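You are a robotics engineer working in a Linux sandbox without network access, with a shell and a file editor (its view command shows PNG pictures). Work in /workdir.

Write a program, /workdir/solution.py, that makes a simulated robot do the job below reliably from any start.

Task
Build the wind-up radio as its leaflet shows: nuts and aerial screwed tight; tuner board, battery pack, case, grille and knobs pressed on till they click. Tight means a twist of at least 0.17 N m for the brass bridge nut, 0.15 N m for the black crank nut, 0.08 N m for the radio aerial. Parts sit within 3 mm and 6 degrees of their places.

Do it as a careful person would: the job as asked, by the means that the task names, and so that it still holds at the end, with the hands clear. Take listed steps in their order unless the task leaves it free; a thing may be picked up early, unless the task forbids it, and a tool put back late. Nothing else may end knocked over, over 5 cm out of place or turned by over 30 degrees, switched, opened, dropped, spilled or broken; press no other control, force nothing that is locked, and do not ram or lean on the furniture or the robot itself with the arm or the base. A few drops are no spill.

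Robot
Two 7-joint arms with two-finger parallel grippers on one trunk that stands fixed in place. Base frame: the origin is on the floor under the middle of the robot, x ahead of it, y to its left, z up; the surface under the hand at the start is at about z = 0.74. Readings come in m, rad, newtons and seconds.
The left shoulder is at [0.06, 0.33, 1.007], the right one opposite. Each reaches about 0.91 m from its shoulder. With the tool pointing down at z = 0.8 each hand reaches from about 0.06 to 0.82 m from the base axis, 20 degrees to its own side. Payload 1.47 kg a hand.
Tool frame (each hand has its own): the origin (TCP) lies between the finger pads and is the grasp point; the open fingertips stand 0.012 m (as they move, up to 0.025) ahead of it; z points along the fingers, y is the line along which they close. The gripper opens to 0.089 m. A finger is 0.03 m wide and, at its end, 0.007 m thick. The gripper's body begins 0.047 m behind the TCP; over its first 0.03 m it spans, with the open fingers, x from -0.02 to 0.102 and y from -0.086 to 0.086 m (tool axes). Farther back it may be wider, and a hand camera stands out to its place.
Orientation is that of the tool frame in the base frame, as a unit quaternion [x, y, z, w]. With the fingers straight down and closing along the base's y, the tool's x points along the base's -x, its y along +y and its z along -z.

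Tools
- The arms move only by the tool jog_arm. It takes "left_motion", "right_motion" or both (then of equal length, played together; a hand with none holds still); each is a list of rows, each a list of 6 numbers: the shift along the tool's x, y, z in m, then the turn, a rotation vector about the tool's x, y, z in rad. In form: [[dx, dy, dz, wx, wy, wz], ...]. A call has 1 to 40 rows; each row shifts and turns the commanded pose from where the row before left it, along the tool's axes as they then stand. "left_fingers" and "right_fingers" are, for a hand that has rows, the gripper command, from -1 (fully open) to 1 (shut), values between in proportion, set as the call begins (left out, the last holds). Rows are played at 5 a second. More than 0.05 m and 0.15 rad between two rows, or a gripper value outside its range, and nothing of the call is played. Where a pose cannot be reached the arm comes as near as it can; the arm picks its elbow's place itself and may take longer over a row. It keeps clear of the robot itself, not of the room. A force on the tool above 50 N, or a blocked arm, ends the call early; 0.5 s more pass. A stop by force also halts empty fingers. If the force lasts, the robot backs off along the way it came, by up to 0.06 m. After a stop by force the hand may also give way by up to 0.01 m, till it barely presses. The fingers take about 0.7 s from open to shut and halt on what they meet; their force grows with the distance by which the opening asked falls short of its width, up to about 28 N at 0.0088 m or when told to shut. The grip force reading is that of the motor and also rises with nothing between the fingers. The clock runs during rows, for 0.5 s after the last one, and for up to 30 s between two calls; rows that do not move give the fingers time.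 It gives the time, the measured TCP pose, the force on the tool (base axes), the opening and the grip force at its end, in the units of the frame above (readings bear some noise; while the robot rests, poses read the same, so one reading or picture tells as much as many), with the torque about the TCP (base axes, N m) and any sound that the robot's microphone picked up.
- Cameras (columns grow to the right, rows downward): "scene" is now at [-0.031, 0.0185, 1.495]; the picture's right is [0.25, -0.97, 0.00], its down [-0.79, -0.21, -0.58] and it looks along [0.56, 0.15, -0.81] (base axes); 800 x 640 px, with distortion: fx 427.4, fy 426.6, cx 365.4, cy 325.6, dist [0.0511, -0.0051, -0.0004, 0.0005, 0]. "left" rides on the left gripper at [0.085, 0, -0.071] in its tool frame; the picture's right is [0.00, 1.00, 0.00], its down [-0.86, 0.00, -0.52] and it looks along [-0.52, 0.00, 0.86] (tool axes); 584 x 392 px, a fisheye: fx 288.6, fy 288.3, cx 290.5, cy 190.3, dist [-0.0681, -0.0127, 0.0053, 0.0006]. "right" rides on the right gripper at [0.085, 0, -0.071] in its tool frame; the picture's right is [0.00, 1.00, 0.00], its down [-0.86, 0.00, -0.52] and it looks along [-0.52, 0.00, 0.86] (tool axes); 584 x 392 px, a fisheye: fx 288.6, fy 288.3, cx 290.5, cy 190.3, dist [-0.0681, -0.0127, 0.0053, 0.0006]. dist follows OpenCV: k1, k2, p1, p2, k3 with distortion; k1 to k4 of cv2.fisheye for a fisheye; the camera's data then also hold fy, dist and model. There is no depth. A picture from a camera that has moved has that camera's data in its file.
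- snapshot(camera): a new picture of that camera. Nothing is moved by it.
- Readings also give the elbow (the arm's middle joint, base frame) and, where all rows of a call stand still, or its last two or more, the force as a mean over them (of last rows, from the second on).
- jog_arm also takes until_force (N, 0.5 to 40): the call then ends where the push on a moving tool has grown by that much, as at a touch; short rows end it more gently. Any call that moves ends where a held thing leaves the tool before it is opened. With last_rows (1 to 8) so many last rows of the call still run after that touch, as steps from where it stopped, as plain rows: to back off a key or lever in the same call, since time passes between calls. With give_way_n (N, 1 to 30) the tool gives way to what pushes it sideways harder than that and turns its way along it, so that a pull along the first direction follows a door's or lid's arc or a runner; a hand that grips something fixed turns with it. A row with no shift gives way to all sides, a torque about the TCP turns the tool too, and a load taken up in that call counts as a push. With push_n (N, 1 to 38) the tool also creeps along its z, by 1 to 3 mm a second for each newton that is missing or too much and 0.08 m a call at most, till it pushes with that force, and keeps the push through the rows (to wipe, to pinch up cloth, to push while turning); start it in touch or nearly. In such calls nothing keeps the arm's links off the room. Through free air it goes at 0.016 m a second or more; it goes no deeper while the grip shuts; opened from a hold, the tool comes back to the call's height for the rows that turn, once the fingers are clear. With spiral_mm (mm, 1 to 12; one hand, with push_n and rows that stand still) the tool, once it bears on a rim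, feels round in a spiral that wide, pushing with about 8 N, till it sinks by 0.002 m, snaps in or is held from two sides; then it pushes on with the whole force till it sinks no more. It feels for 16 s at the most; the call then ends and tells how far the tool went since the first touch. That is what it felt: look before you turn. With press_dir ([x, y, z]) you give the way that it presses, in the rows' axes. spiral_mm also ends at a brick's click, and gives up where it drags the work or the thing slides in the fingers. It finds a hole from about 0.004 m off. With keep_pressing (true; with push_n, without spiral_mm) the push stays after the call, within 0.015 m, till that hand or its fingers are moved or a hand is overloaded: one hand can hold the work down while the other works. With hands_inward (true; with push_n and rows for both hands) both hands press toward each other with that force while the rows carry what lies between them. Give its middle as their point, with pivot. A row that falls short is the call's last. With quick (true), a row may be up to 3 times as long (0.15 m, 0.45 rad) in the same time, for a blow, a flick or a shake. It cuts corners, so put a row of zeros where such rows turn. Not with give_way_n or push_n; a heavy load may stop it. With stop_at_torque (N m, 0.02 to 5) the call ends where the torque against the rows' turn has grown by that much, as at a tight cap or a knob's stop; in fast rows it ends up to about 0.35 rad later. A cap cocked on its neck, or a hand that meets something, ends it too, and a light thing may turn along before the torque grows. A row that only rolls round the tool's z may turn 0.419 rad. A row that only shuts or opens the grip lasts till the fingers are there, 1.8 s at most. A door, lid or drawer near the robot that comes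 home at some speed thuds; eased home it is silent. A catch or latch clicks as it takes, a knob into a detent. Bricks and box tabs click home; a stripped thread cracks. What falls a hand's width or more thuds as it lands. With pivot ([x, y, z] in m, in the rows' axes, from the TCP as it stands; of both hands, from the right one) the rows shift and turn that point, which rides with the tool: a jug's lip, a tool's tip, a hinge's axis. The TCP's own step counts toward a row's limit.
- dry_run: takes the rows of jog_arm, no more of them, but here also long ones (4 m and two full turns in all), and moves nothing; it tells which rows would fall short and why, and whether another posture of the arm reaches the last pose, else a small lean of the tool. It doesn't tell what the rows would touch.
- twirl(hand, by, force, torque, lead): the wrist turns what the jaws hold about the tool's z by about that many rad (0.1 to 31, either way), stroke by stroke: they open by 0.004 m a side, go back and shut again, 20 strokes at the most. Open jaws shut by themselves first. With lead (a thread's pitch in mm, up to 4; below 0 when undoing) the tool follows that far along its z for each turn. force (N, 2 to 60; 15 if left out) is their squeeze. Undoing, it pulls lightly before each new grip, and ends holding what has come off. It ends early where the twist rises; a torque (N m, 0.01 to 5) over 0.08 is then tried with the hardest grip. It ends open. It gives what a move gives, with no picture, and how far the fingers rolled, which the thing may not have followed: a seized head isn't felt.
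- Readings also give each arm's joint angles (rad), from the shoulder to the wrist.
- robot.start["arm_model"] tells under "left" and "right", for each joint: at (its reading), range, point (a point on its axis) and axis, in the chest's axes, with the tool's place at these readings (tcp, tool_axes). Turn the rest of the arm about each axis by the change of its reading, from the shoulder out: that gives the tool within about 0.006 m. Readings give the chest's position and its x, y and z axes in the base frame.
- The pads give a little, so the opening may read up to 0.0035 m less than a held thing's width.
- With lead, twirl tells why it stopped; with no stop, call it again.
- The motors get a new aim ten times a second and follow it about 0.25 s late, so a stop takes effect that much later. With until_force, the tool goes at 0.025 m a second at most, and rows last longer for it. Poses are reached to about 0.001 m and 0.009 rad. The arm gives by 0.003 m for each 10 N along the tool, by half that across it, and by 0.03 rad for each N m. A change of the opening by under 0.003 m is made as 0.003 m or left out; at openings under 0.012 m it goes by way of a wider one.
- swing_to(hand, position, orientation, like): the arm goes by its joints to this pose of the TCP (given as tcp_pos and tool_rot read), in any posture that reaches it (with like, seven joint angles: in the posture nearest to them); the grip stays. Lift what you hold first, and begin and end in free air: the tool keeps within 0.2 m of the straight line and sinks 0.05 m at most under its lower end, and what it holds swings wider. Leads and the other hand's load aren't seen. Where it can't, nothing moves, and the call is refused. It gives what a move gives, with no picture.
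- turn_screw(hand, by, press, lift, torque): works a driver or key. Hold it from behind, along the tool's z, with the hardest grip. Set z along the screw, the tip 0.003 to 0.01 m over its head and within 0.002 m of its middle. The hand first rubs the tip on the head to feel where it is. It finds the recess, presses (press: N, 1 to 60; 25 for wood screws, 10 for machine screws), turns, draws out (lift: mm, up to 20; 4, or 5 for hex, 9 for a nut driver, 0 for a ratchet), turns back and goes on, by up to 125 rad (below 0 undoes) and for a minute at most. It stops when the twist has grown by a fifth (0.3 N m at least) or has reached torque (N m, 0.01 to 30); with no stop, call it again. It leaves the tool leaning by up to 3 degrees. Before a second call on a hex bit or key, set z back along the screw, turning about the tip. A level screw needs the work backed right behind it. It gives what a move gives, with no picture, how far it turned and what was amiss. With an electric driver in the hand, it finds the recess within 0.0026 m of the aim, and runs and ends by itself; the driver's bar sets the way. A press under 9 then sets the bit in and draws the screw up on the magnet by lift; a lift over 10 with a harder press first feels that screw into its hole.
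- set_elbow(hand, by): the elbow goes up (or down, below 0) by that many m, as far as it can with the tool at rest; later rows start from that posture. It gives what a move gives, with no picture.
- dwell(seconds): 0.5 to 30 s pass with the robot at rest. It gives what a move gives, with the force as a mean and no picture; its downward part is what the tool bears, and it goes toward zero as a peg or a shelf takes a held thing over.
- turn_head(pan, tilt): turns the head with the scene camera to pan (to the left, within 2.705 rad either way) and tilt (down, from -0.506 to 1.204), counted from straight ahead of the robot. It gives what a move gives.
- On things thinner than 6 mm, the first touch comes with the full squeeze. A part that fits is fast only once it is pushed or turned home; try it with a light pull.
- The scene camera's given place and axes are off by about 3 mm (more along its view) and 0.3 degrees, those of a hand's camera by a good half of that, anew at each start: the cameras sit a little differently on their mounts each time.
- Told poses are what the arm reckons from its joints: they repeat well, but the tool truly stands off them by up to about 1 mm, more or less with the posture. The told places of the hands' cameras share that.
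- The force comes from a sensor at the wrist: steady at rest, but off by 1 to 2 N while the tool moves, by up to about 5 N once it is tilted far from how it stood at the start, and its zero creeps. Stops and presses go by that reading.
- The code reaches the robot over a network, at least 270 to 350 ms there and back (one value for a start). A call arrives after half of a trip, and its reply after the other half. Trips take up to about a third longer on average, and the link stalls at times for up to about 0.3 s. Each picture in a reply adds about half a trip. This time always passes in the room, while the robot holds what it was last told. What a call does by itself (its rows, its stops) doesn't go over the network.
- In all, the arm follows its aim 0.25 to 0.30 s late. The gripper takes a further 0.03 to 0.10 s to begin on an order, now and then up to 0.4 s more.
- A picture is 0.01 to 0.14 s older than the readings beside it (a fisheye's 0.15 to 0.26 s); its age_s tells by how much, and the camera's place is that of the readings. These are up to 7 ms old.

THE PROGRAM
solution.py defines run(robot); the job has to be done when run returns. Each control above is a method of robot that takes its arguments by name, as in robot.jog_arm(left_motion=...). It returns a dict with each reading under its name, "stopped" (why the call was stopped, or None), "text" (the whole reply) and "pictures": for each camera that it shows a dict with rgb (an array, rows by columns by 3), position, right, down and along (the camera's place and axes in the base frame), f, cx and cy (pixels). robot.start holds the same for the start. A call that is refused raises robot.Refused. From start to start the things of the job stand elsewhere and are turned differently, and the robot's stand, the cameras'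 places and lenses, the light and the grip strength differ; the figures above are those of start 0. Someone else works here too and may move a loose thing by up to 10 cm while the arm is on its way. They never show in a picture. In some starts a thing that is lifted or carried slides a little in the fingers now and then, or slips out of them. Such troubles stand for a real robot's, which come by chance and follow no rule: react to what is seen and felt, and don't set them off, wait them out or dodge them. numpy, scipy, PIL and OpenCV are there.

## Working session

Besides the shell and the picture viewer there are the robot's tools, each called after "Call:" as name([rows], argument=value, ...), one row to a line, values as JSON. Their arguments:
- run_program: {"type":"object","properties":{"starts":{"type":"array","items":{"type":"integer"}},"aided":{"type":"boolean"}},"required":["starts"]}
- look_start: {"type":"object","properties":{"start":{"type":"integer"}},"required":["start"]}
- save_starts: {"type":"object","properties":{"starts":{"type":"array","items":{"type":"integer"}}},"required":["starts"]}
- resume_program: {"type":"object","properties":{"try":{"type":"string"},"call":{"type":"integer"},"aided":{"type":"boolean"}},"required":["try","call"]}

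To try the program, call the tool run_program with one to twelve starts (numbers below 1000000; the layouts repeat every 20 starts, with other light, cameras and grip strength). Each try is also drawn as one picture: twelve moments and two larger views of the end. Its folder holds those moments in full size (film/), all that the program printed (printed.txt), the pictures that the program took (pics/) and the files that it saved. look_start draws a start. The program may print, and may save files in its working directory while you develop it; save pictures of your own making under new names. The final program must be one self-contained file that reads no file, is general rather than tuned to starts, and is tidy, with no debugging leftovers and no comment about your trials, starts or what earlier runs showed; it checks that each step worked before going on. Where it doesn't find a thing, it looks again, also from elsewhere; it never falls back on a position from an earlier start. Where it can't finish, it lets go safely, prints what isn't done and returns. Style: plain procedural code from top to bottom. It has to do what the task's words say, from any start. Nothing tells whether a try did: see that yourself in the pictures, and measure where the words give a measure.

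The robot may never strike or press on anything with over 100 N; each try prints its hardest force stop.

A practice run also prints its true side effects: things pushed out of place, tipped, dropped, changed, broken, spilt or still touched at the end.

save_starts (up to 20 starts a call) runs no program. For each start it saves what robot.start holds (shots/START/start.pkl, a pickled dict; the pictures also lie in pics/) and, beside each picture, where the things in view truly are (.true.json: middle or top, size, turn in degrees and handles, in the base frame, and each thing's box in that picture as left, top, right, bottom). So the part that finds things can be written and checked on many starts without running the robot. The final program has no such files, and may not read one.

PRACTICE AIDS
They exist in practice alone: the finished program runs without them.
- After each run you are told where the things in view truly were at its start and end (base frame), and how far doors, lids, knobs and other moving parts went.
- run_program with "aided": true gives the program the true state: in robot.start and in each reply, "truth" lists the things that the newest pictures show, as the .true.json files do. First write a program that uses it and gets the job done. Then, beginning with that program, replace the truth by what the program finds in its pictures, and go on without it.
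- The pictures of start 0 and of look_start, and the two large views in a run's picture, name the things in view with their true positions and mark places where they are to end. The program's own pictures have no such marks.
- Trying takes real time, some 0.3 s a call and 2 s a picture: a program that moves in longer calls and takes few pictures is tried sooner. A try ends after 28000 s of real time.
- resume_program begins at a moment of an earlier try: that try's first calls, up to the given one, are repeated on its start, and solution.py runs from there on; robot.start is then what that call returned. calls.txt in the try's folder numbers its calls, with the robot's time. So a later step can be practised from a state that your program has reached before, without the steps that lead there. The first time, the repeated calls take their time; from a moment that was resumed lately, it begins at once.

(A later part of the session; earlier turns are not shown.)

View /workdir/runs/031_start211/film.png

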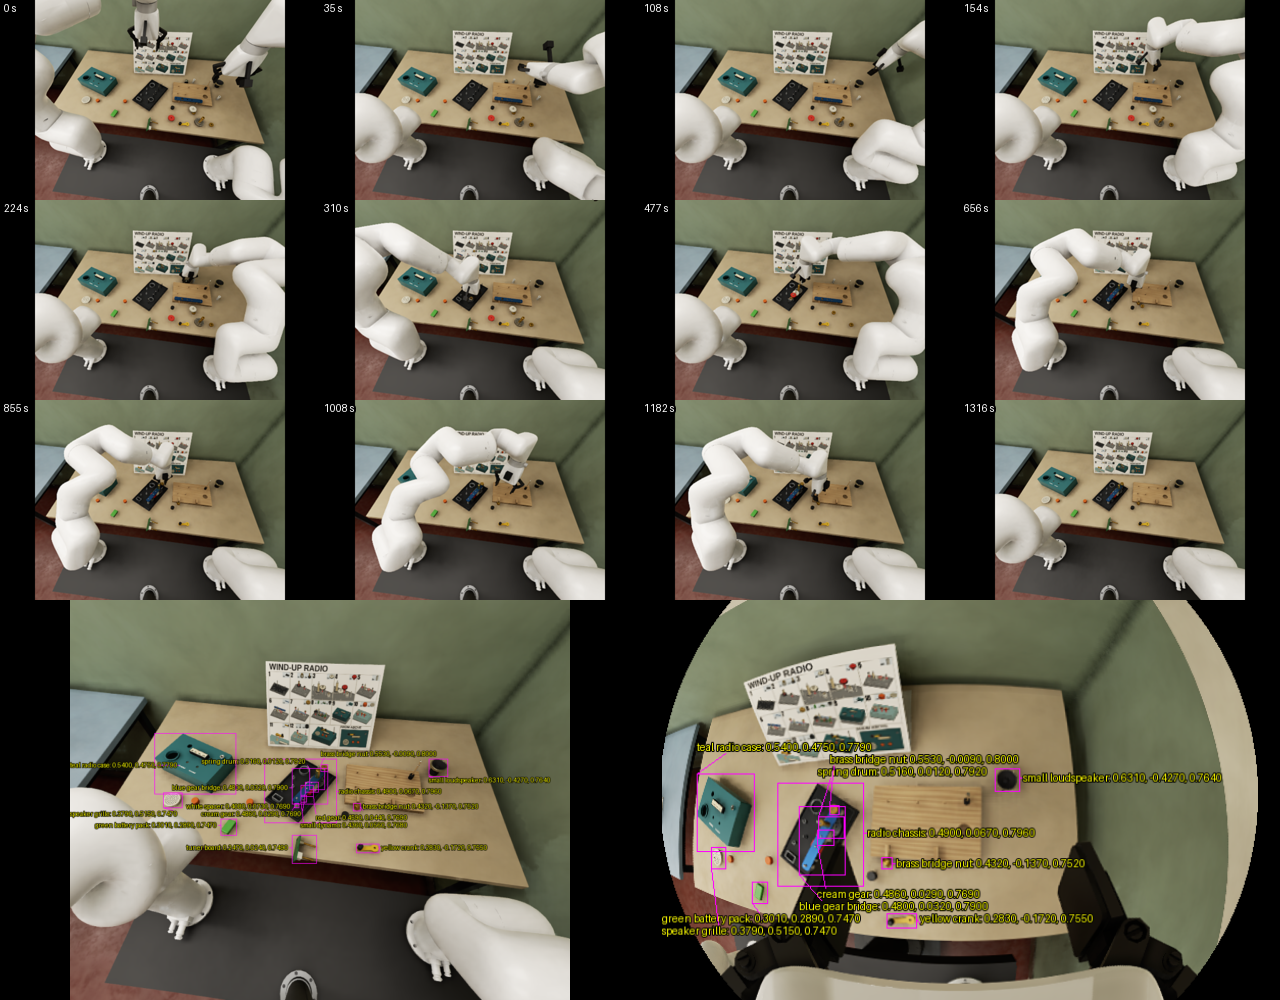

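```bash
cd /workdir/w; cat src/a_models.py src/f_plan.py
```

```text
"""Builds the wind-up radio of the leaflet.

Every part is known as a few simple solids. The hand cameras find the parts by colour and fit the solids to their
edges. A part that lies badly is laid down afresh until it can be taken the way it goes in; it is then set over its
place by sight, put in by feel, and looked at again before the next one is begun.
"""
import functools
import itertools
import re
from types import SimpleNamespace

import cv2
import numpy as np
from scipy.ndimage import maximum_filter1d
from scipy.spatial.transform import Rotation

MM = 0.001
TABLE = 0.74
UP = np.array([0.0, 0.0, 1.0])

# ---------------------------------------------------------------------------------------------------- the things

# How each stuff looks beside the table top, from lit to shaded, all in hundredths: a shade's share, its brightness,
# redness and blueness (see shades), and how much its brightness and its hue vary.
COLOURS = {
    "table": [(70, 12, 0, 0, 5, 1), (17, 1, 1, -1, 7, 2), (9, -14, 3, -3, 10, 2),
              (4, -38, 4, -6, 14, 2), (1, -77, 6, -14, 18, 3)],
    "room": [(10, -40, 25, 6, 14, 6), (15, -41, -17, -1, 15, 3), (22, -70, 45, -4, 15, 5),
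             (15, -71, -5, 13, 31, 3), (12, -129, 11, -6, 38, 17), (26, -199, 2, -1, 6, 4)],
    "wood": [(33, 12, 6, -10, 8, 2), (53, -3, 9, -13, 9, 2), (14, -51, 14, -21, 21, 4)],
    "paper": [(38, 40, -10, 19, 10, 2), (41, -14, -13, 10, 29, 8), (21, -81, -48, 14, 12, 7)],
    "teal": [(27, -26, -41, 17, 16, 6), (34, -42, -62, 20, 11, 4), (39, -106, -44, 2, 21, 8)],
    "blue": [(21, 17, -58, 48, 14, 6), (63, -71, -68, 63, 29, 5), (15, -99, -48, 51, 25, 8)],
    "red": [(18, -16, 59, 8, 11, 7), (19, -40, 83, 3, 11, 6), (33, -56, 104, -5, 9, 5),
            (31, -117, 109, -12, 29, 12)],
    "orange": [(28, -11, 35, -25, 7, 5), (23, -26, 46, -40, 8, 6), (20, -45, 56, -57, 14, 8),
               (29, -116, 69, -56, 21, 11)],
    "yellow": [(22, 5, 4, -49, 8, 4), (33, -4, 7, -65, 9, 5), (23, -11, 8, -87, 8, 6),
               (22, -72, 20, -89, 37, 13)],
    "lime": [(17, 3, -38, -24, 8, 7), (31, -17, -51, -44, 9, 6), (32, -33, -66, -64, 8, 6),
             (20, -102, -48, -73, 32, 14)],
    "green": [(21, -65, -35, -22, 18, 10), (21, -91, -60, -41, 12, 7), (18, -130, -27, -37, 33, 11),
              (40, -136, -62, -54, 14, 8)],
    "white": [(14, 37, -9, 16, 9, 2), (59, 20, -5, 10, 10, 2), (14, -20, -2, 3, 16, 3),
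              (13, -68, 5, -13, 22, 5)],
    "cream": [(25, 46, -10, 16, 8, 2), (35, 32, -8, 12, 9, 2), (20, 6, -4, 3, 9, 2), (20, -15, -4, 2, 19, 4)],
    "brass": [(9, 34, -5, -18, 12, 8), (17, -6, 6, -41, 27, 7), (23, -48, 16, -59, 26, 5),
              (26, -81, 22, -76, 23, 6), (25, -89, 28, -94, 14, 6), (6, -160, 28, -35, 25, 14)],
    "steel": [(17, 20, -9, 15, 29, 4), (24, -39, 4, -12, 17, 4), (26, -42, -2, 1, 37, 4),
              (11, -82, 5, -20, 33, 7), (22, -160, -3, 5, 24, 5)],
    "grey": [(42, -22, -9, 18, 35, 3), (28, -70, -6, 10, 37, 4), (30, -98, -1, -4, 46, 6)],
    "black": [(39, -100, -4, 13, 25, 3), (25, -134, -2, 5, 22, 4), (19, -167, 9, -13, 22, 7),
              (18, -184, -6, 1, 12, 7)],
    "slate": [(78, -88, -7, 15, 22, 2), (15, -126, -4, 9, 22, 3), (7, -151, 3, -3, 33, 5)],
    "hole": [(18, -54, 11, -15, 45, 6), (53, -92, -6, 13, 33, 3), (30, -162, -4, 1, 38, 7)],
}
STUFFS = list(COLOURS)


def disc(stuff, radius, z0, z1, x=0, y=0, top_radius=None):
    """An upright cylinder or cone, given in mm."""
    return [0, x * MM, y * MM, z0 * MM, z1 * MM, radius * MM, (top_radius or radius) * MM, STUFFS.index(stuff)]


def block(stuff, length, width, z0, z1, x=0, y=0):
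    """A box, given in mm."""
    return [1, x * MM, y * MM, z0 * MM, z1 * MM, length * MM / 2, width * MM / 2, STUFFS.index(stuff)]


def bore(radius, z0, z1, x=0, y=0):
    """A hole, as a plug that just shows on the faces at z0 and z1."""
    return disc("hole", radius, z0 - 0.05, z1 + 0.05, x, y)


# Each in its own frame: the origin under its middle, z up as it sits in the radio.
SHAPES = {kind: np.array(solids, np.float32) for kind, solids in {
    "chassis": [block("slate", 241, 153, 0, 11.7),
                block("slate", 230.5, 3, 11.7, 18.5, y=69.6), block("slate", 230.5, 3, 11.7, 18.5, y=-69.6),
                block("slate", 3, 136.2, 11.7, 18.5, x=113.7), block("slate", 3, 136.2, 11.7, 18.5, x=-113.7),
                disc("steel", 2.6, 11.7, 64.5, -92, 35), disc("steel", 2.6, 11.7, 111, -50, 35),
                disc("steel", 2.6, 11.7, 54.5, -15, 35), disc("steel", 2.6, 11.7, 54.5, 15, 35),
                disc("steel", 2.6, 11.7, 64.5, 74, 35),
                disc("grey", 17.4, 11.7, 21.5, 41.2, 35), bore(14.4, 11.7, 21.5, 41.2, 35),
                disc("grey", 19.9, 11.7, 21.5, -68, -35), bore(16.4, 11.7, 21.5, -68, -35),
                disc("grey", 5.3, 11.7, 23.7, -14, -46), disc("grey", 2.5, 23.7, 32.5, -14, -46),
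                disc("grey", 5.3, 11.7, 23.7, 20, -23), disc("grey", 2.5, 23.7, 32.5, 20, -23),
                disc("grey", 5.3, 11.7, 23.7, 54, -46), disc("grey", 2.5, 23.7, 32.5, 54, -46),
                block("grey", 22, 36, 11.7, 27.7, 94, -35), block("hole", 15.4, 29.4, 12, 27.75, 94, -35)],
    "case": [block("teal", 238, 150, 0, 62.7), block("black", 76, 20, 62.7, 78, 16, 16.5),
             block("paper", 71, 17, 77, 78.05, 16, 16.5),
             disc("teal", 25, 62.7, 69, -68, -35), bore(21.7, 62, 69, -68, -35), bore(8.9, 62, 62.7, -50, 35),
             bore(4.6, 62, 62.7, -3, -31), bore(4.6, 62, 62.7, 43, -31),
             disc("steel", 8, 62.7, 74, 98, 45), bore(4.8, 65, 74, 98, 45)],
    "rack": [block("wood", 270, 180, 0, 14.3), bore(16.8, 5, 14.3, 95, -18),
             disc("wood", 2.5, 14.3, 27.5, -100, -22), disc("wood", 2.5, 14.3, 27.5, -45, -22),
             disc("wood", 2.5, 14.3, 27.5, -95, 48), disc("wood", 2.5, 14.3, 27.5, -20, 48),
             disc("wood", 2.5, 14.3, 27.5, 45, 48),
             block("wood", 10, 28, 14.3, 26, -90, -72), block("wood", 10, 28, 14.3, 26, 30, -72)],
    "leaflet": [block("paper", 424, 320, 0, 3)],
    "bridge": [block("blue", 190, 26, 0, 6), bore(3.2, 0, 6, -83), bore(8.5, 0, 6, -41), bore(3.2, 0, 6, -6),
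               bore(3.2, 0, 6, 24), bore(3.2, 0, 6, 83)],
    "tuner": [block("green", 83.4, 37.6, 0, 2.9), bore(3.3, 0, 2.9, -34, -11), bore(3.3, 0, 2.9, 0, 12),
              bore(3.3, 0, 2.9, 34, -11), block("white", 19.6, 21, 2.9, 19.6, -23, 4), disc("steel", 8.4, 2.9, 17.6, 23, 4),
              disc("brass", 2.7, 19.6, 61.3, -23, 4), disc("brass", 2.7, 17.6, 61.3, 23, 4),
              block("black", 17, 7.2, 2.9, 4.5, 0, -9)],
    "battery": [block("lime", 13.6, 27.6, 0.3, 49.5), disc("steel", 2.7, 49, 49.8, y=-7), disc("steel", 2.7, 49, 49.8, y=7)],
    "red gear": [disc("red", 6.8, 0, 14.5), disc("red", 8.2, 14.5, 24), disc("red", 18.8, 24, 32.7), bore(3.1, 0, 32.7)],
    "knob": [disc("orange", 12.4, 0, 14.2), disc("orange", 12.4, 14.2, 15.8, top_radius=11), bore(3.5, 0, 10)],
    "grille": [disc("white", 28.8, 0, 11.2), disc("white", 28.8, 11.2, 12.8, top_radius=28), bore(25.3, 0, 10)],
    "drum": [disc("grey", 25.9, 0, 12), disc("brass", 7.7, 12, 80), bore(3, 0, 80)],
    "speaker": [disc("black", 16, 0, 20), disc("steel", 12.8, 20, 41.7, top_radius=26.7), disc("steel", 27.7, 41.7, 48.3),
                disc("black", 24.5, 47, 48.35)],
    "crank": [disc("yellow", 12, 0, 8.3), bore(3.2, 0, 8.3), block("yellow", 45.5, 13.4, 0, 8.4, x=32.8),
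              disc("black", 7.8, 8.4, 26.6, x=48.2), disc("black", 7.8, 26.6, 29.6, x=48.2, top_radius=5)],
    "cream gear": [disc("cream", 8.7, 0, 15), disc("cream", 21.3, 15, 24), disc("cream", 6.3, 24, 34.2),
                   bore(3.2, 0, 34.2)],
    "aerial": [disc("brass", 2.8, 0, 10), disc("black", 7.7, 10, 31), disc("steel", 2.7, 31, 84), disc("steel", 2, 84, 101),
               disc("steel", 2.8, 101, 105.5)],
    "dynamo": [disc("black", 12, 0, 2.6, top_radius=13.6), disc("steel", 13.6, 2.6, 21.7), disc("brass", 7.2, 21.7, 32.2)],
    "spacer": [disc("white", 7.9, 0, 34.6), bore(3.4, 0, 34.6)],
    "brass nut": [disc("brass", 6.9, 0, 3), disc("brass", 11.6, 3, 14.2), bore(4.2, 0, 3), bore(3.1, 4, 14.2)],
    "black nut": [disc("black", 12.1, 0, 15), disc("black", 12.1, 15, 16.3, top_radius=10.9), bore(3, 0, 10)],
}.items()}



# ---------------------------------------------------------------------------------------------------- planning


def stage(kind, x, y, z, entry, slack=4.5, finish="set"):
    """A part's place on the chassis, the height at which it first meets what takes it, how far over its place it may
    come to rest when lightly set in (all in mm), and how it is made fast."""
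    return SimpleNamespace(kind=kind, place=frame(np.array([x, y, z]) * MM), entry=(entry - z) * MM, slack=slack * MM,
                           finish=finish)


STEPS = [stage("dynamo", 41.2, 35, 11.7, 21.5), stage("drum", -50, 35, 12, 111),
         stage("cream gear", -15, 35, 11.7, 54.5), stage("red gear", 15, 35, 11.7, 54.5),
         stage("spacer", -92, 35, 11.7, 64.5), stage("spacer", 74, 35, 11.7, 64.5), stage("bridge", -9, 35, 47, 111),
         stage("brass nut", -92, 35, 53, 64.5, 8.7, "screw"), stage("brass nut", 74, 35, 53, 64.5, 8.7, "screw"),
         stage("battery", 94, -35, 12, 27.7, 12, "press"), stage("tuner", 20, -35, 23.7, 32.5, 4.5, "press"),
         stage("speaker", -68, -35, 11.7, 21.5), stage("case", 0, 0, 11.7, 52, 4.5, "press"),
         stage("knob", -3, -31, 75.3, 85, 5, "press"), stage("knob", 43, -31, 75.3, 85, 5, "press"),
         stage("grille", -68, -35, 75, 80.7, 4.6, "press"), stage("crank", -50, 35, 92, 111),
         stage("aerial", 98, 45, 75.7, 85.7, 7.2, "screw"), stage("black nut", -50, 35, 101, 111, 8, "screw")]

# Where a part may be pinched: the width, the direction of the pads' faces in degrees from its x, the upright line
# (x, y, z0, z1) midway between the pads in mm, and how much speaks against it.
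HANDLES = {"dynamo": [(27.6, 0, 0, 0, 0, 21.8, 0)], "drum": [(16, 0, 0, 0, 14, 80, 0)],
           "spacer": [(15.6, 0, 0, 0, 0, 35.2, 0)],
           "cream gear": [(42.8, 0, 0, 0, 15, 24, 0), (12.8, 0, 0, 0, 24, 34.2, 0.5), (17.6, 0, 0, 0, 0, 15, 0.5)],
           "red gear": [(38.4, 0, 0, 0, 24, 33, 0), (13.2, 0, 0, 0, 0, 14.5, 0.5)], "bridge": [(26, 0, 1, 0, 0, 6, 0)],
           "brass nut": [(24, 0, 0, 0, 3, 14.2, 0)], "black nut": [(24.6, 0, 0, 0, 0, 16, 0)],
           "battery": [(28, 0, -2, 0, 1, 49, 0), (28, 0, 2, 0, 1, 49, 0), (14, 90, 0, 0, 1, 49, 0.3)],
           "tuner": [(64.4, 90, -0.7, 4, 3, 17.6, 0), (51.6, 90, 0, 4, 20, 61, 0.5), (19.6, 90, -23, 4, 4.5, 19.6, 2),
                     (16.8, 90, 23, 4, 4.5, 17.6, 2.5)], "case": [(20, 0, 0, 16.5, 63, 78, 0)],
           "speaker": [(55.6, 0, 0, 0, 41.7, 48.3, 0), (32, 0, 0, 0, 0, 20, 0)],
           "knob": [(24.8, 0, 0, 0, 0, 15.8, 0)], "grille": [(57.8, 0, 0, 0, 0, 12.3, 0)],
           "crank": [(23.6, 0, 0, 0, 0, 8.6, 0), (13.4, 0, 26, 0, 0, 8.4, 0.5), (67.4, 90, 21.9, 0, 0, 8.4, 4)],
           "aerial": [(15.4, 0, 0, 0, 10, 31, 0), (5.6, 0, 0, 0, 31, 84, 0.5)]}
# From what slant, in degrees, a part that is let go on the table still comes to stand upright.
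SLANTS = {"dynamo": 30, "drum": 20, "cream gear": 10, "red gear": 5, "spacer": 10, "brass nut": 20, "black nut": 25,
          "tuner": 35, "speaker": 10, "knob": 25, "grille": 70, "crank": 25, "bridge": 0, "case": 0}
# How far, in mm, the flat parts fall when they are turned over: lower down, the hand would meet the table.
FALLS = {"brass nut": 6, "grille": 15}
PAD = np.array([14.7, 36]) * MM
PAD_PLACES = [(0, 1.3), (0, 5), (0, 9), (-11, 4), (11, 4), (-7, 7), (7, 7)]
REGRIP = 5.0


@functools.cache
def grips(kind):
    """All ways to hold this kind of thing: the tool's poses in its frame, the widths, and how insecure they are."""
    poses, widths, costs = [], [], []
    for width, side, x, y, z0, z1, dislike in HANDLES[kind]:
        tip, line = tip_reach(width * MM), np.linspace([x, y, z0], [x, y, z1], 40) * MM
        corners = np.array(list(itertools.product((-PAD[0], PAD[0]), np.array([-1, 1]) * (width / 2 * MM + GAP), [tip])))
        anchors = np.linspace([x, y, z0 + 3], [x, y, z1 - 3], int(np.clip((z1 - z0) / 3, 2, 5))) * MM
        for yaw, lean in itertools.product((side, side + 180), range(0, 360, 10)):
            axes = pointing(np.radians(yaw), np.radians(lean))
            for anchor, (aside, depth) in itertools.product(anchors, PAD_PLACES):
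                pose = frame(anchor - axes @ [aside * MM, 0, tip - depth * MM], axes)
                touch, hull = carry(inverse(pose), line), carry(inverse(pose), HULLS[kind])
                on_pads = (np.abs(touch[:, 0]) < PAD[0] - MM) & (touch[:, 2] < tip) & (touch[:, 2] > tip - PAD[1])
                held = (z1 - z0) * on_pads.mean()
                beyond = np.abs(hull[:, 1]) - width / 2 * MM
                in_the_way = ((beyond > 0.6 * MM) & (np.abs(hull[:, 0]) < PAD[0] + 1.5 * MM)
                              & ((beyond < GAP + 0.015) | (hull[:, 2] < tip - 0.035)))
                if (held > min(6.5, 0.65 * (z1 - z0)) and (depth > 2 or lean % 180 == 0) and hull[:, 2].min() > -43 * MM
                        and not (in_the_way & (hull[:, 2] < tip + MM)).any()
                        and clearance(SHAPES[kind], carry(pose, corners)).min() > MM):
                    poses.append(pose)
                    widths.append(width * MM)
                    costs.append(dislike + 0.03 * abs(aside) + 6 / min(held, 20) + 0.5 / depth + 0.6 * (lean > 0)
                                 + 5 * (length(hull - CAMERA[:3, 3]).min() < 0.065))
    return SimpleNamespace(poses=np.array(poses), widths=np.array(widths), costs=np.array(costs), gap=GAP)


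def pinches(kind, pose):
    """Like grips, but any way at all to pinch a thing from above as it lies, with the fingers barely open."""
    closings = [pose[:3, 2], *(pose @ spins(kind)[:12])[:, :3, 1]] if kind in ROUND else [*pose[:3, :3].T]
    lengthwise = pose[:3, np.ptp(HULLS[kind], axis=0).argmax()]
    if kind not in ROUND and np.sort(np.abs(pose[2, :3]))[1] > 0.35:
        closings.append(unit(np.cross(lengthwise, UP)))
    centre, ticks, poses, widths, costs = middle(kind, pose), np.arange(-54, 55) * MM, [], [], []
    for closing, lean in itertools.product(closings, np.radians(range(-48, 49, 12))):
        if abs(closing[2]) > 0.5:
            continue
        along = rot(lean * closing) @ unit(closing * closing[2] - UP)
        axes = np.column_stack([np.cross(closing, along), closing, along])
        plane = centre + ticks[:, None, None] * axes[:, 0] + ticks[:, None] * along
        faces = [0.2 - cast_at(SHAPES[kind], pose, plane + 0.2 * side * closing, -side * closing)[0] for side in (1, -1)]
        faces = np.maximum.accumulate(np.maximum(faces, -1), 2)
        held, swept = maximum_filter1d(faces, 23, 1)[:, ::4, :-5:2], maximum_filter1d(faces, 35, 1)[:, ::4, 5::2]
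        top = ((carry(pose, HULLS[kind]) - centre) @ along).min()
        for row, column in np.argwhere((held > -1).all(0) & (swept - held < 0.3 * MM).all(0) & (held.sum(0) < OPEN - 6 * MM)):
            aside, tip, width = ticks[4 * row], ticks[2 * column + 4], round(held[:, row, column].sum(), 3)
            if tip - top < 0.05:
                place = centre + axes @ [aside, -np.diff(held[:, row, column])[0] / 2, tip - tip_reach(width)]
                poses += [inverse(pose) @ frame(place, axes * [side, side, 1]) for side in (1, -1)]
                widths += [width] * 2
                costs += [80 * np.hypot(aside, tip - 8 * MM)] * 2
    return SimpleNamespace(poses=np.reshape(poses, (-1, 4, 4)), widths=np.array(widths), costs=np.array(costs), gap=2.5 * MM)


def spins(kind):
    """The turns about its axis that leave a thing looking the same."""
    count = 24 if kind in ROUND else 2 if kind == "battery" else 1
    return np.array([frame(axes=rot([0, 0, 2 * np.pi * i / count])) for i in range(count)])


def levelled(kind, pose):
    """The pose of a round thing spun till its y is level."""
    return pose @ frame(axes=rot([0, 0, np.arctan2(pose[2, 1], pose[2, 0]) * (kind in ROUND)]))


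def backed(tools, by):
    return tools @ frame([0, 0, -by])


def awkwardness(job, grip, poses, chosen, ground):
    """For each pose of the thing and each chosen grip: the tool's pose, and how much it leans and is crowded."""
    tools = (poses[:, None] @ grip.poses[chosen]).reshape(-1, 4, 4)
    widths = np.tile(grip.widths[chosen], len(poses))
    lean = np.arccos(np.clip(-tools[:, 2, 2], -1, 1))
    cost = np.where((lean < 1.13) & (np.abs(tools[:, 2, 1]) < 0.5), 1.2 * lean ** 2 + 6 * tools[:, 2, 1] ** 2, np.inf)
    for width, back in itertools.product(set(widths), (0, 0.02, 0.04)):
        rows = np.flatnonzero(np.isfinite(cost) & (widths == width) & ((lean > 0.1) | (back == 0)))
        for some in np.array_split(rows, len(rows) // 300 + 1):
            cost[some] += crowding(job, backed(tools[some], back), width, ground, grip.gap) * (0.1 if back else 1)
    return tools, cost


def effort(job, grip, poses, chosen, ground, rise=0.09):
    """What it costs each hand, at each pose of the thing and by each chosen grip, to hold it there and lift it."""
    tools, cost = awkwardness(job, grip, poses, chosen, ground)
    costs, rows = np.tile(cost, (2, 1)), np.flatnonzero(np.isfinite(cost))
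    for (side, hand), some in itertools.product(enumerate(HANDS), np.array_split(rows, len(rows) // 500 + 1)):
        costs[side, some] += np.maximum(*(postures(job, hand, there, ground)[1] for there in (
            tools[some], frame([0, 0, rise]) @ tools[some]))) / 2
    return costs.reshape(2, len(poses), len(chosen))


def layings(kind):
    """The ways to put a thing down: its axes when let go, the number of the rest that it falls into, and the risk."""
    ways, halves = [], spins(kind)[::12 if kind in ROUND else 1, :3, :3]
    stands = [rest @ half for rest in rests(kind)[kind not in SLANTS:] for half in halves]
    for number, stand in enumerate(stands):
        upright = stand[2, 2] > 0.99
        most = SLANTS[kind] if upright else 0 if stand[2, 2] < -0.99 else 20
        for slant, axis in itertools.product(range(-most, most + 1, 5), np.eye(3)[kind in ROUND:2]):
            ways.append((rot(np.radians(slant) * axis) @ stand, number, 2 * (slant / (most + 5)) ** 2 + 1.5 * (not upright)))
    return stands, *map(np.array, zip(*ways))


def free_spots(job, thing, goal):
    """Some roomy places on the table on the way from the thing to its goal, and what speaks against each."""
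    free = job.open_ground & job.table & (heights([other for other in job.things if other is not thing]) < TABLE + MM)
    room = cv2.distanceTransform(np.uint8(free), cv2.DIST_L2, 5)[::5, ::5].ravel() * CELL - min(RADII[thing.kind], 0.035)
    places = GROUND[::5, ::5].reshape(-1, 2)
    cost = np.where(room > 0.012, 25 * np.maximum(0.06 - room, 0) + 8 * np.maximum(np.abs(places[:, 0] - 0.45) - 0.13, 0)
                    + 2 * length(places - thing.pose[:2, 3]) + 3 * length(places - goal[:2, 3]), np.inf)
    spots = []
    while len(spots) < 14 and np.isfinite(cost.min()):
        spots.append((places[cost.argmin()], cost.min()))
        cost[length(places - spots[-1][0]) < 0.065] = np.inf
    return spots


def seats(job, step):
    """The poses in which a part sits rightly."""
    return job.chassis.pose @ step.place @ spins(step.kind)


def final_effort(job, step, ground):
    """For each hand and grip, what it costs to put the part in. Under a press, it slides up between the fingers."""
    grip = grips(step.kind)
    lean = np.arccos(np.clip(-grip.poses[:, 2, 2], -1, 1))
    allowed = np.flatnonzero(lean < (0.55 if step.kind in SLANTS else 1.13))
    poses = frame([0, 0, -3 * MM if step.finish == "press" else -0.5 * MM]) @ seats(job, step)
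    costs = np.full((2, len(lean)), np.inf)
    costs[:, allowed] = effort(job, grip, poses, allowed, ground, step.entry + 0.045).min(1)
    return costs + grip.costs + 2 * lean


def move_plan(cost, side, grip, number, pose, laying=None):
    """A way to go on with a part: the hand, its grip on the part, the part's pose as that grip sees it, and the pose
    in which to lay it down afresh (None if it goes straight to its place)."""
    return SimpleNamespace(cost=cost, hand=HANDS[side], grip=grip.poses[number], width=grip.widths[number], gap=grip.gap,
                           pose=pose, laying=laying)


def taking_effort(job, grip, poses, chosen, ground):
    """The effort of taking a part, which grows the more the try is like one that has failed."""
    costs = effort(job, grip, poses, chosen, ground)
    for hand, failed in job.failures:
        likeness = np.einsum("pij,gjk,ik->pg", poses[:, :3, :3], grip.poses[chosen, :3, :3], failed[:3, :3])
        costs[HANDS.index(hand)] += 0.5 + 2.5 * np.exp(3 * (likeness - 3)) + 0.5 * job.random.random(likeness.shape)
    return costs


def plan(job, thing, step):
    """The best way to go on with a part: straight to its place, by way of the table, or just out of a tight spot."""
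    kind, ground, grip = thing.kind, terrain(job, thing), grips(thing.kind)
    poses = levelled(kind, thing.pose) @ spins(kind)[:12 if kind in ROUND else 1]
    final, spots, plans = final_effort(job, step, ground), free_spots(job, thing, seats(job, step)[0]), []
    chosen = np.flatnonzero(np.isfinite(final).any(0))
    direct = taking_effort(job, grip, poses, chosen, ground) + final[:, None, chosen]
    if np.isfinite(direct).any():
        side, spin, number = np.unravel_index(direct.argmin(), direct.shape)
        plans.append(move_plan(direct.min(), side, grip, chosen[number], poses[spin]))
    if spots and direct.min(initial=np.inf) > final.min() + REGRIP + 3:
        plans += detours(job, kind, poses, final, spots, ground)
    if spots and (not plans or len(job.failures) % 4 == 3):
        plans = rescues(job, kind, poses[0], spots, ground) or plans
    if not plans:
        thing.sure = False
        raise Trouble(f"no way was found to take the {kind}")
    return min(plans, key=lambda plan: plan.cost)


def release(kind, attitude, place):
    """The pose in which a thing with this attitude is let go at a place on the table."""
    return resting(kind, attitude, place, TABLE + FALLS.get(kind, 0) * MM * (0.2 < abs(attitude[2, 2]) < 0.4))


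def laid_out(kind, attitude, spots):
    """The poses of a thing with this attitude on the table, at each spot and turned twelve ways about the vertical."""
    lying = np.array([release(kind, yaw @ attitude, (0, 0)) for yaw in rot(np.outer(np.arange(12) * np.pi / 6, UP))])
    return np.concatenate([frame([*place, 0]) @ lying for place, _ in spots])


def laying_effort(job, kind, grip, number, start, attitude, spots, ground):
    """The poses of a part with this attitude on the spots, and what it costs each hand to bring it there by this grip."""
    lying = laid_out(kind, attitude, spots)
    turn = 3 - np.trace(lying[:, :3, :3] @ start[:3, :3].T, axis1=1, axis2=2)
    taken = (ground[2][cells(placed(lying, SKINS[kind]))] > TABLE + MM).any(1)
    costs = np.where(taken, np.inf, 0.15 * turn + np.repeat([cost for _, cost in spots], len(lying) // len(spots)))
    return lying, costs + effort(job, grip, lying, [number], ground)[..., 0]


def detours(job, kind, poses, final, spots, ground):
    """Good plans for laying a part down so that it can be taken better."""
    grip, plans = grips(kind), []
    stands, axes, outcomes, risks = layings(kind)
    every, bare = np.arange(len(grip.costs)), [np.full_like(ground[0], TABLE)] * 4

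    def on_bare_table(attitudes):
        lying = np.array([release(kind, attitude, (0.5, 0.2)) for attitude in attitudes])
        return awkwardness(job, grip, lying, every, bare)[1].reshape(len(lying), -1)

    taking, laying, onward = on_bare_table(stands), on_bare_table(axes) + risks[:, None] + grip.costs + REGRIP, final
    for _ in range(3):
        prospects = laying + (taking + onward.min(0)).min(1)[outcomes, None]
        onward = np.minimum(final, prospects.min(0) + REGRIP)
    chosen = np.flatnonzero(np.isfinite(prospects.min(0)))
    first = taking_effort(job, grip, poses, chosen, ground)

    @functools.cache
    def afterwards(outcome):
        costs = taking[outcome] + onward
        numbers = np.unique(np.argsort(costs + 0.3 * job.random.random(costs.shape))[:, :8])
        costs = effort(job, grip, laid_out(kind, stands[outcome], spots), numbers, ground) + onward[:, None, numbers]
        costs = costs.min((0, 2)).reshape(len(spots), -1)
        return costs.min(1).repeat(costs.shape[1]) if kind in ROUND and abs(stands[outcome][2, 2]) > 0.99 else costs.ravel()

    hopes = first.min(1) + prospects.min(0)[chosen]
    for side, column in zip(*np.unravel_index(np.argsort(hopes.ravel())[:40], hopes.shape)):
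        if hopes[side, column] >= min([plan.cost for plan in plans] + [np.inf]) - 4:
            break
        number, start = chosen[column], poses[first[side, :, column].argmin()]
        for way in np.argsort(prospects[:, number])[:4]:
            if np.isfinite(prospects[way, number]):
                lying, costs = laying_effort(job, kind, grip, number, start, axes[way], spots, ground)
                costs = (costs[side] + afterwards(outcomes[way]) + first[side, :, column].min() + risks[way]
                         + grip.costs[number] + REGRIP)
                if np.isfinite(costs.min()):
                    plans.append(move_plan(costs.min(), side, grip, number, start, lying[costs.argmin()]))
    return plans


def rescues(job, kind, pose, spots, ground):
    """Good plans for picking a part out of a tight spot, to lay it down in the open just as it is. A bridge that
    stands on its edge is let go aslant, so that it comes to lie flat."""
    grip, plans, attitude = pinches(kind, pose), [], pose[:3, :3]
    if kind == "bridge" and abs(pose[2, 2]) < 0.1:
        attitude = rot(job.random.choice([-0.42, 0.42]) * pose[:3, 0]) @ attitude
    first = taking_effort(job, grip, pose[None], np.arange(len(grip.costs)), ground)[:, 0] + grip.costs
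    for side, number in zip(*np.unravel_index(np.argsort(first.ravel())[:20], first.shape)):
        lying, costs = laying_effort(job, kind, grip, number, pose, attitude, spots, ground)
        costs = costs[side] + first[side, number]
        if np.isfinite(costs.min()):
            plans.append(move_plan(costs.min(), side, grip, number, pose, lying[costs.argmin()]))
    return plans
```

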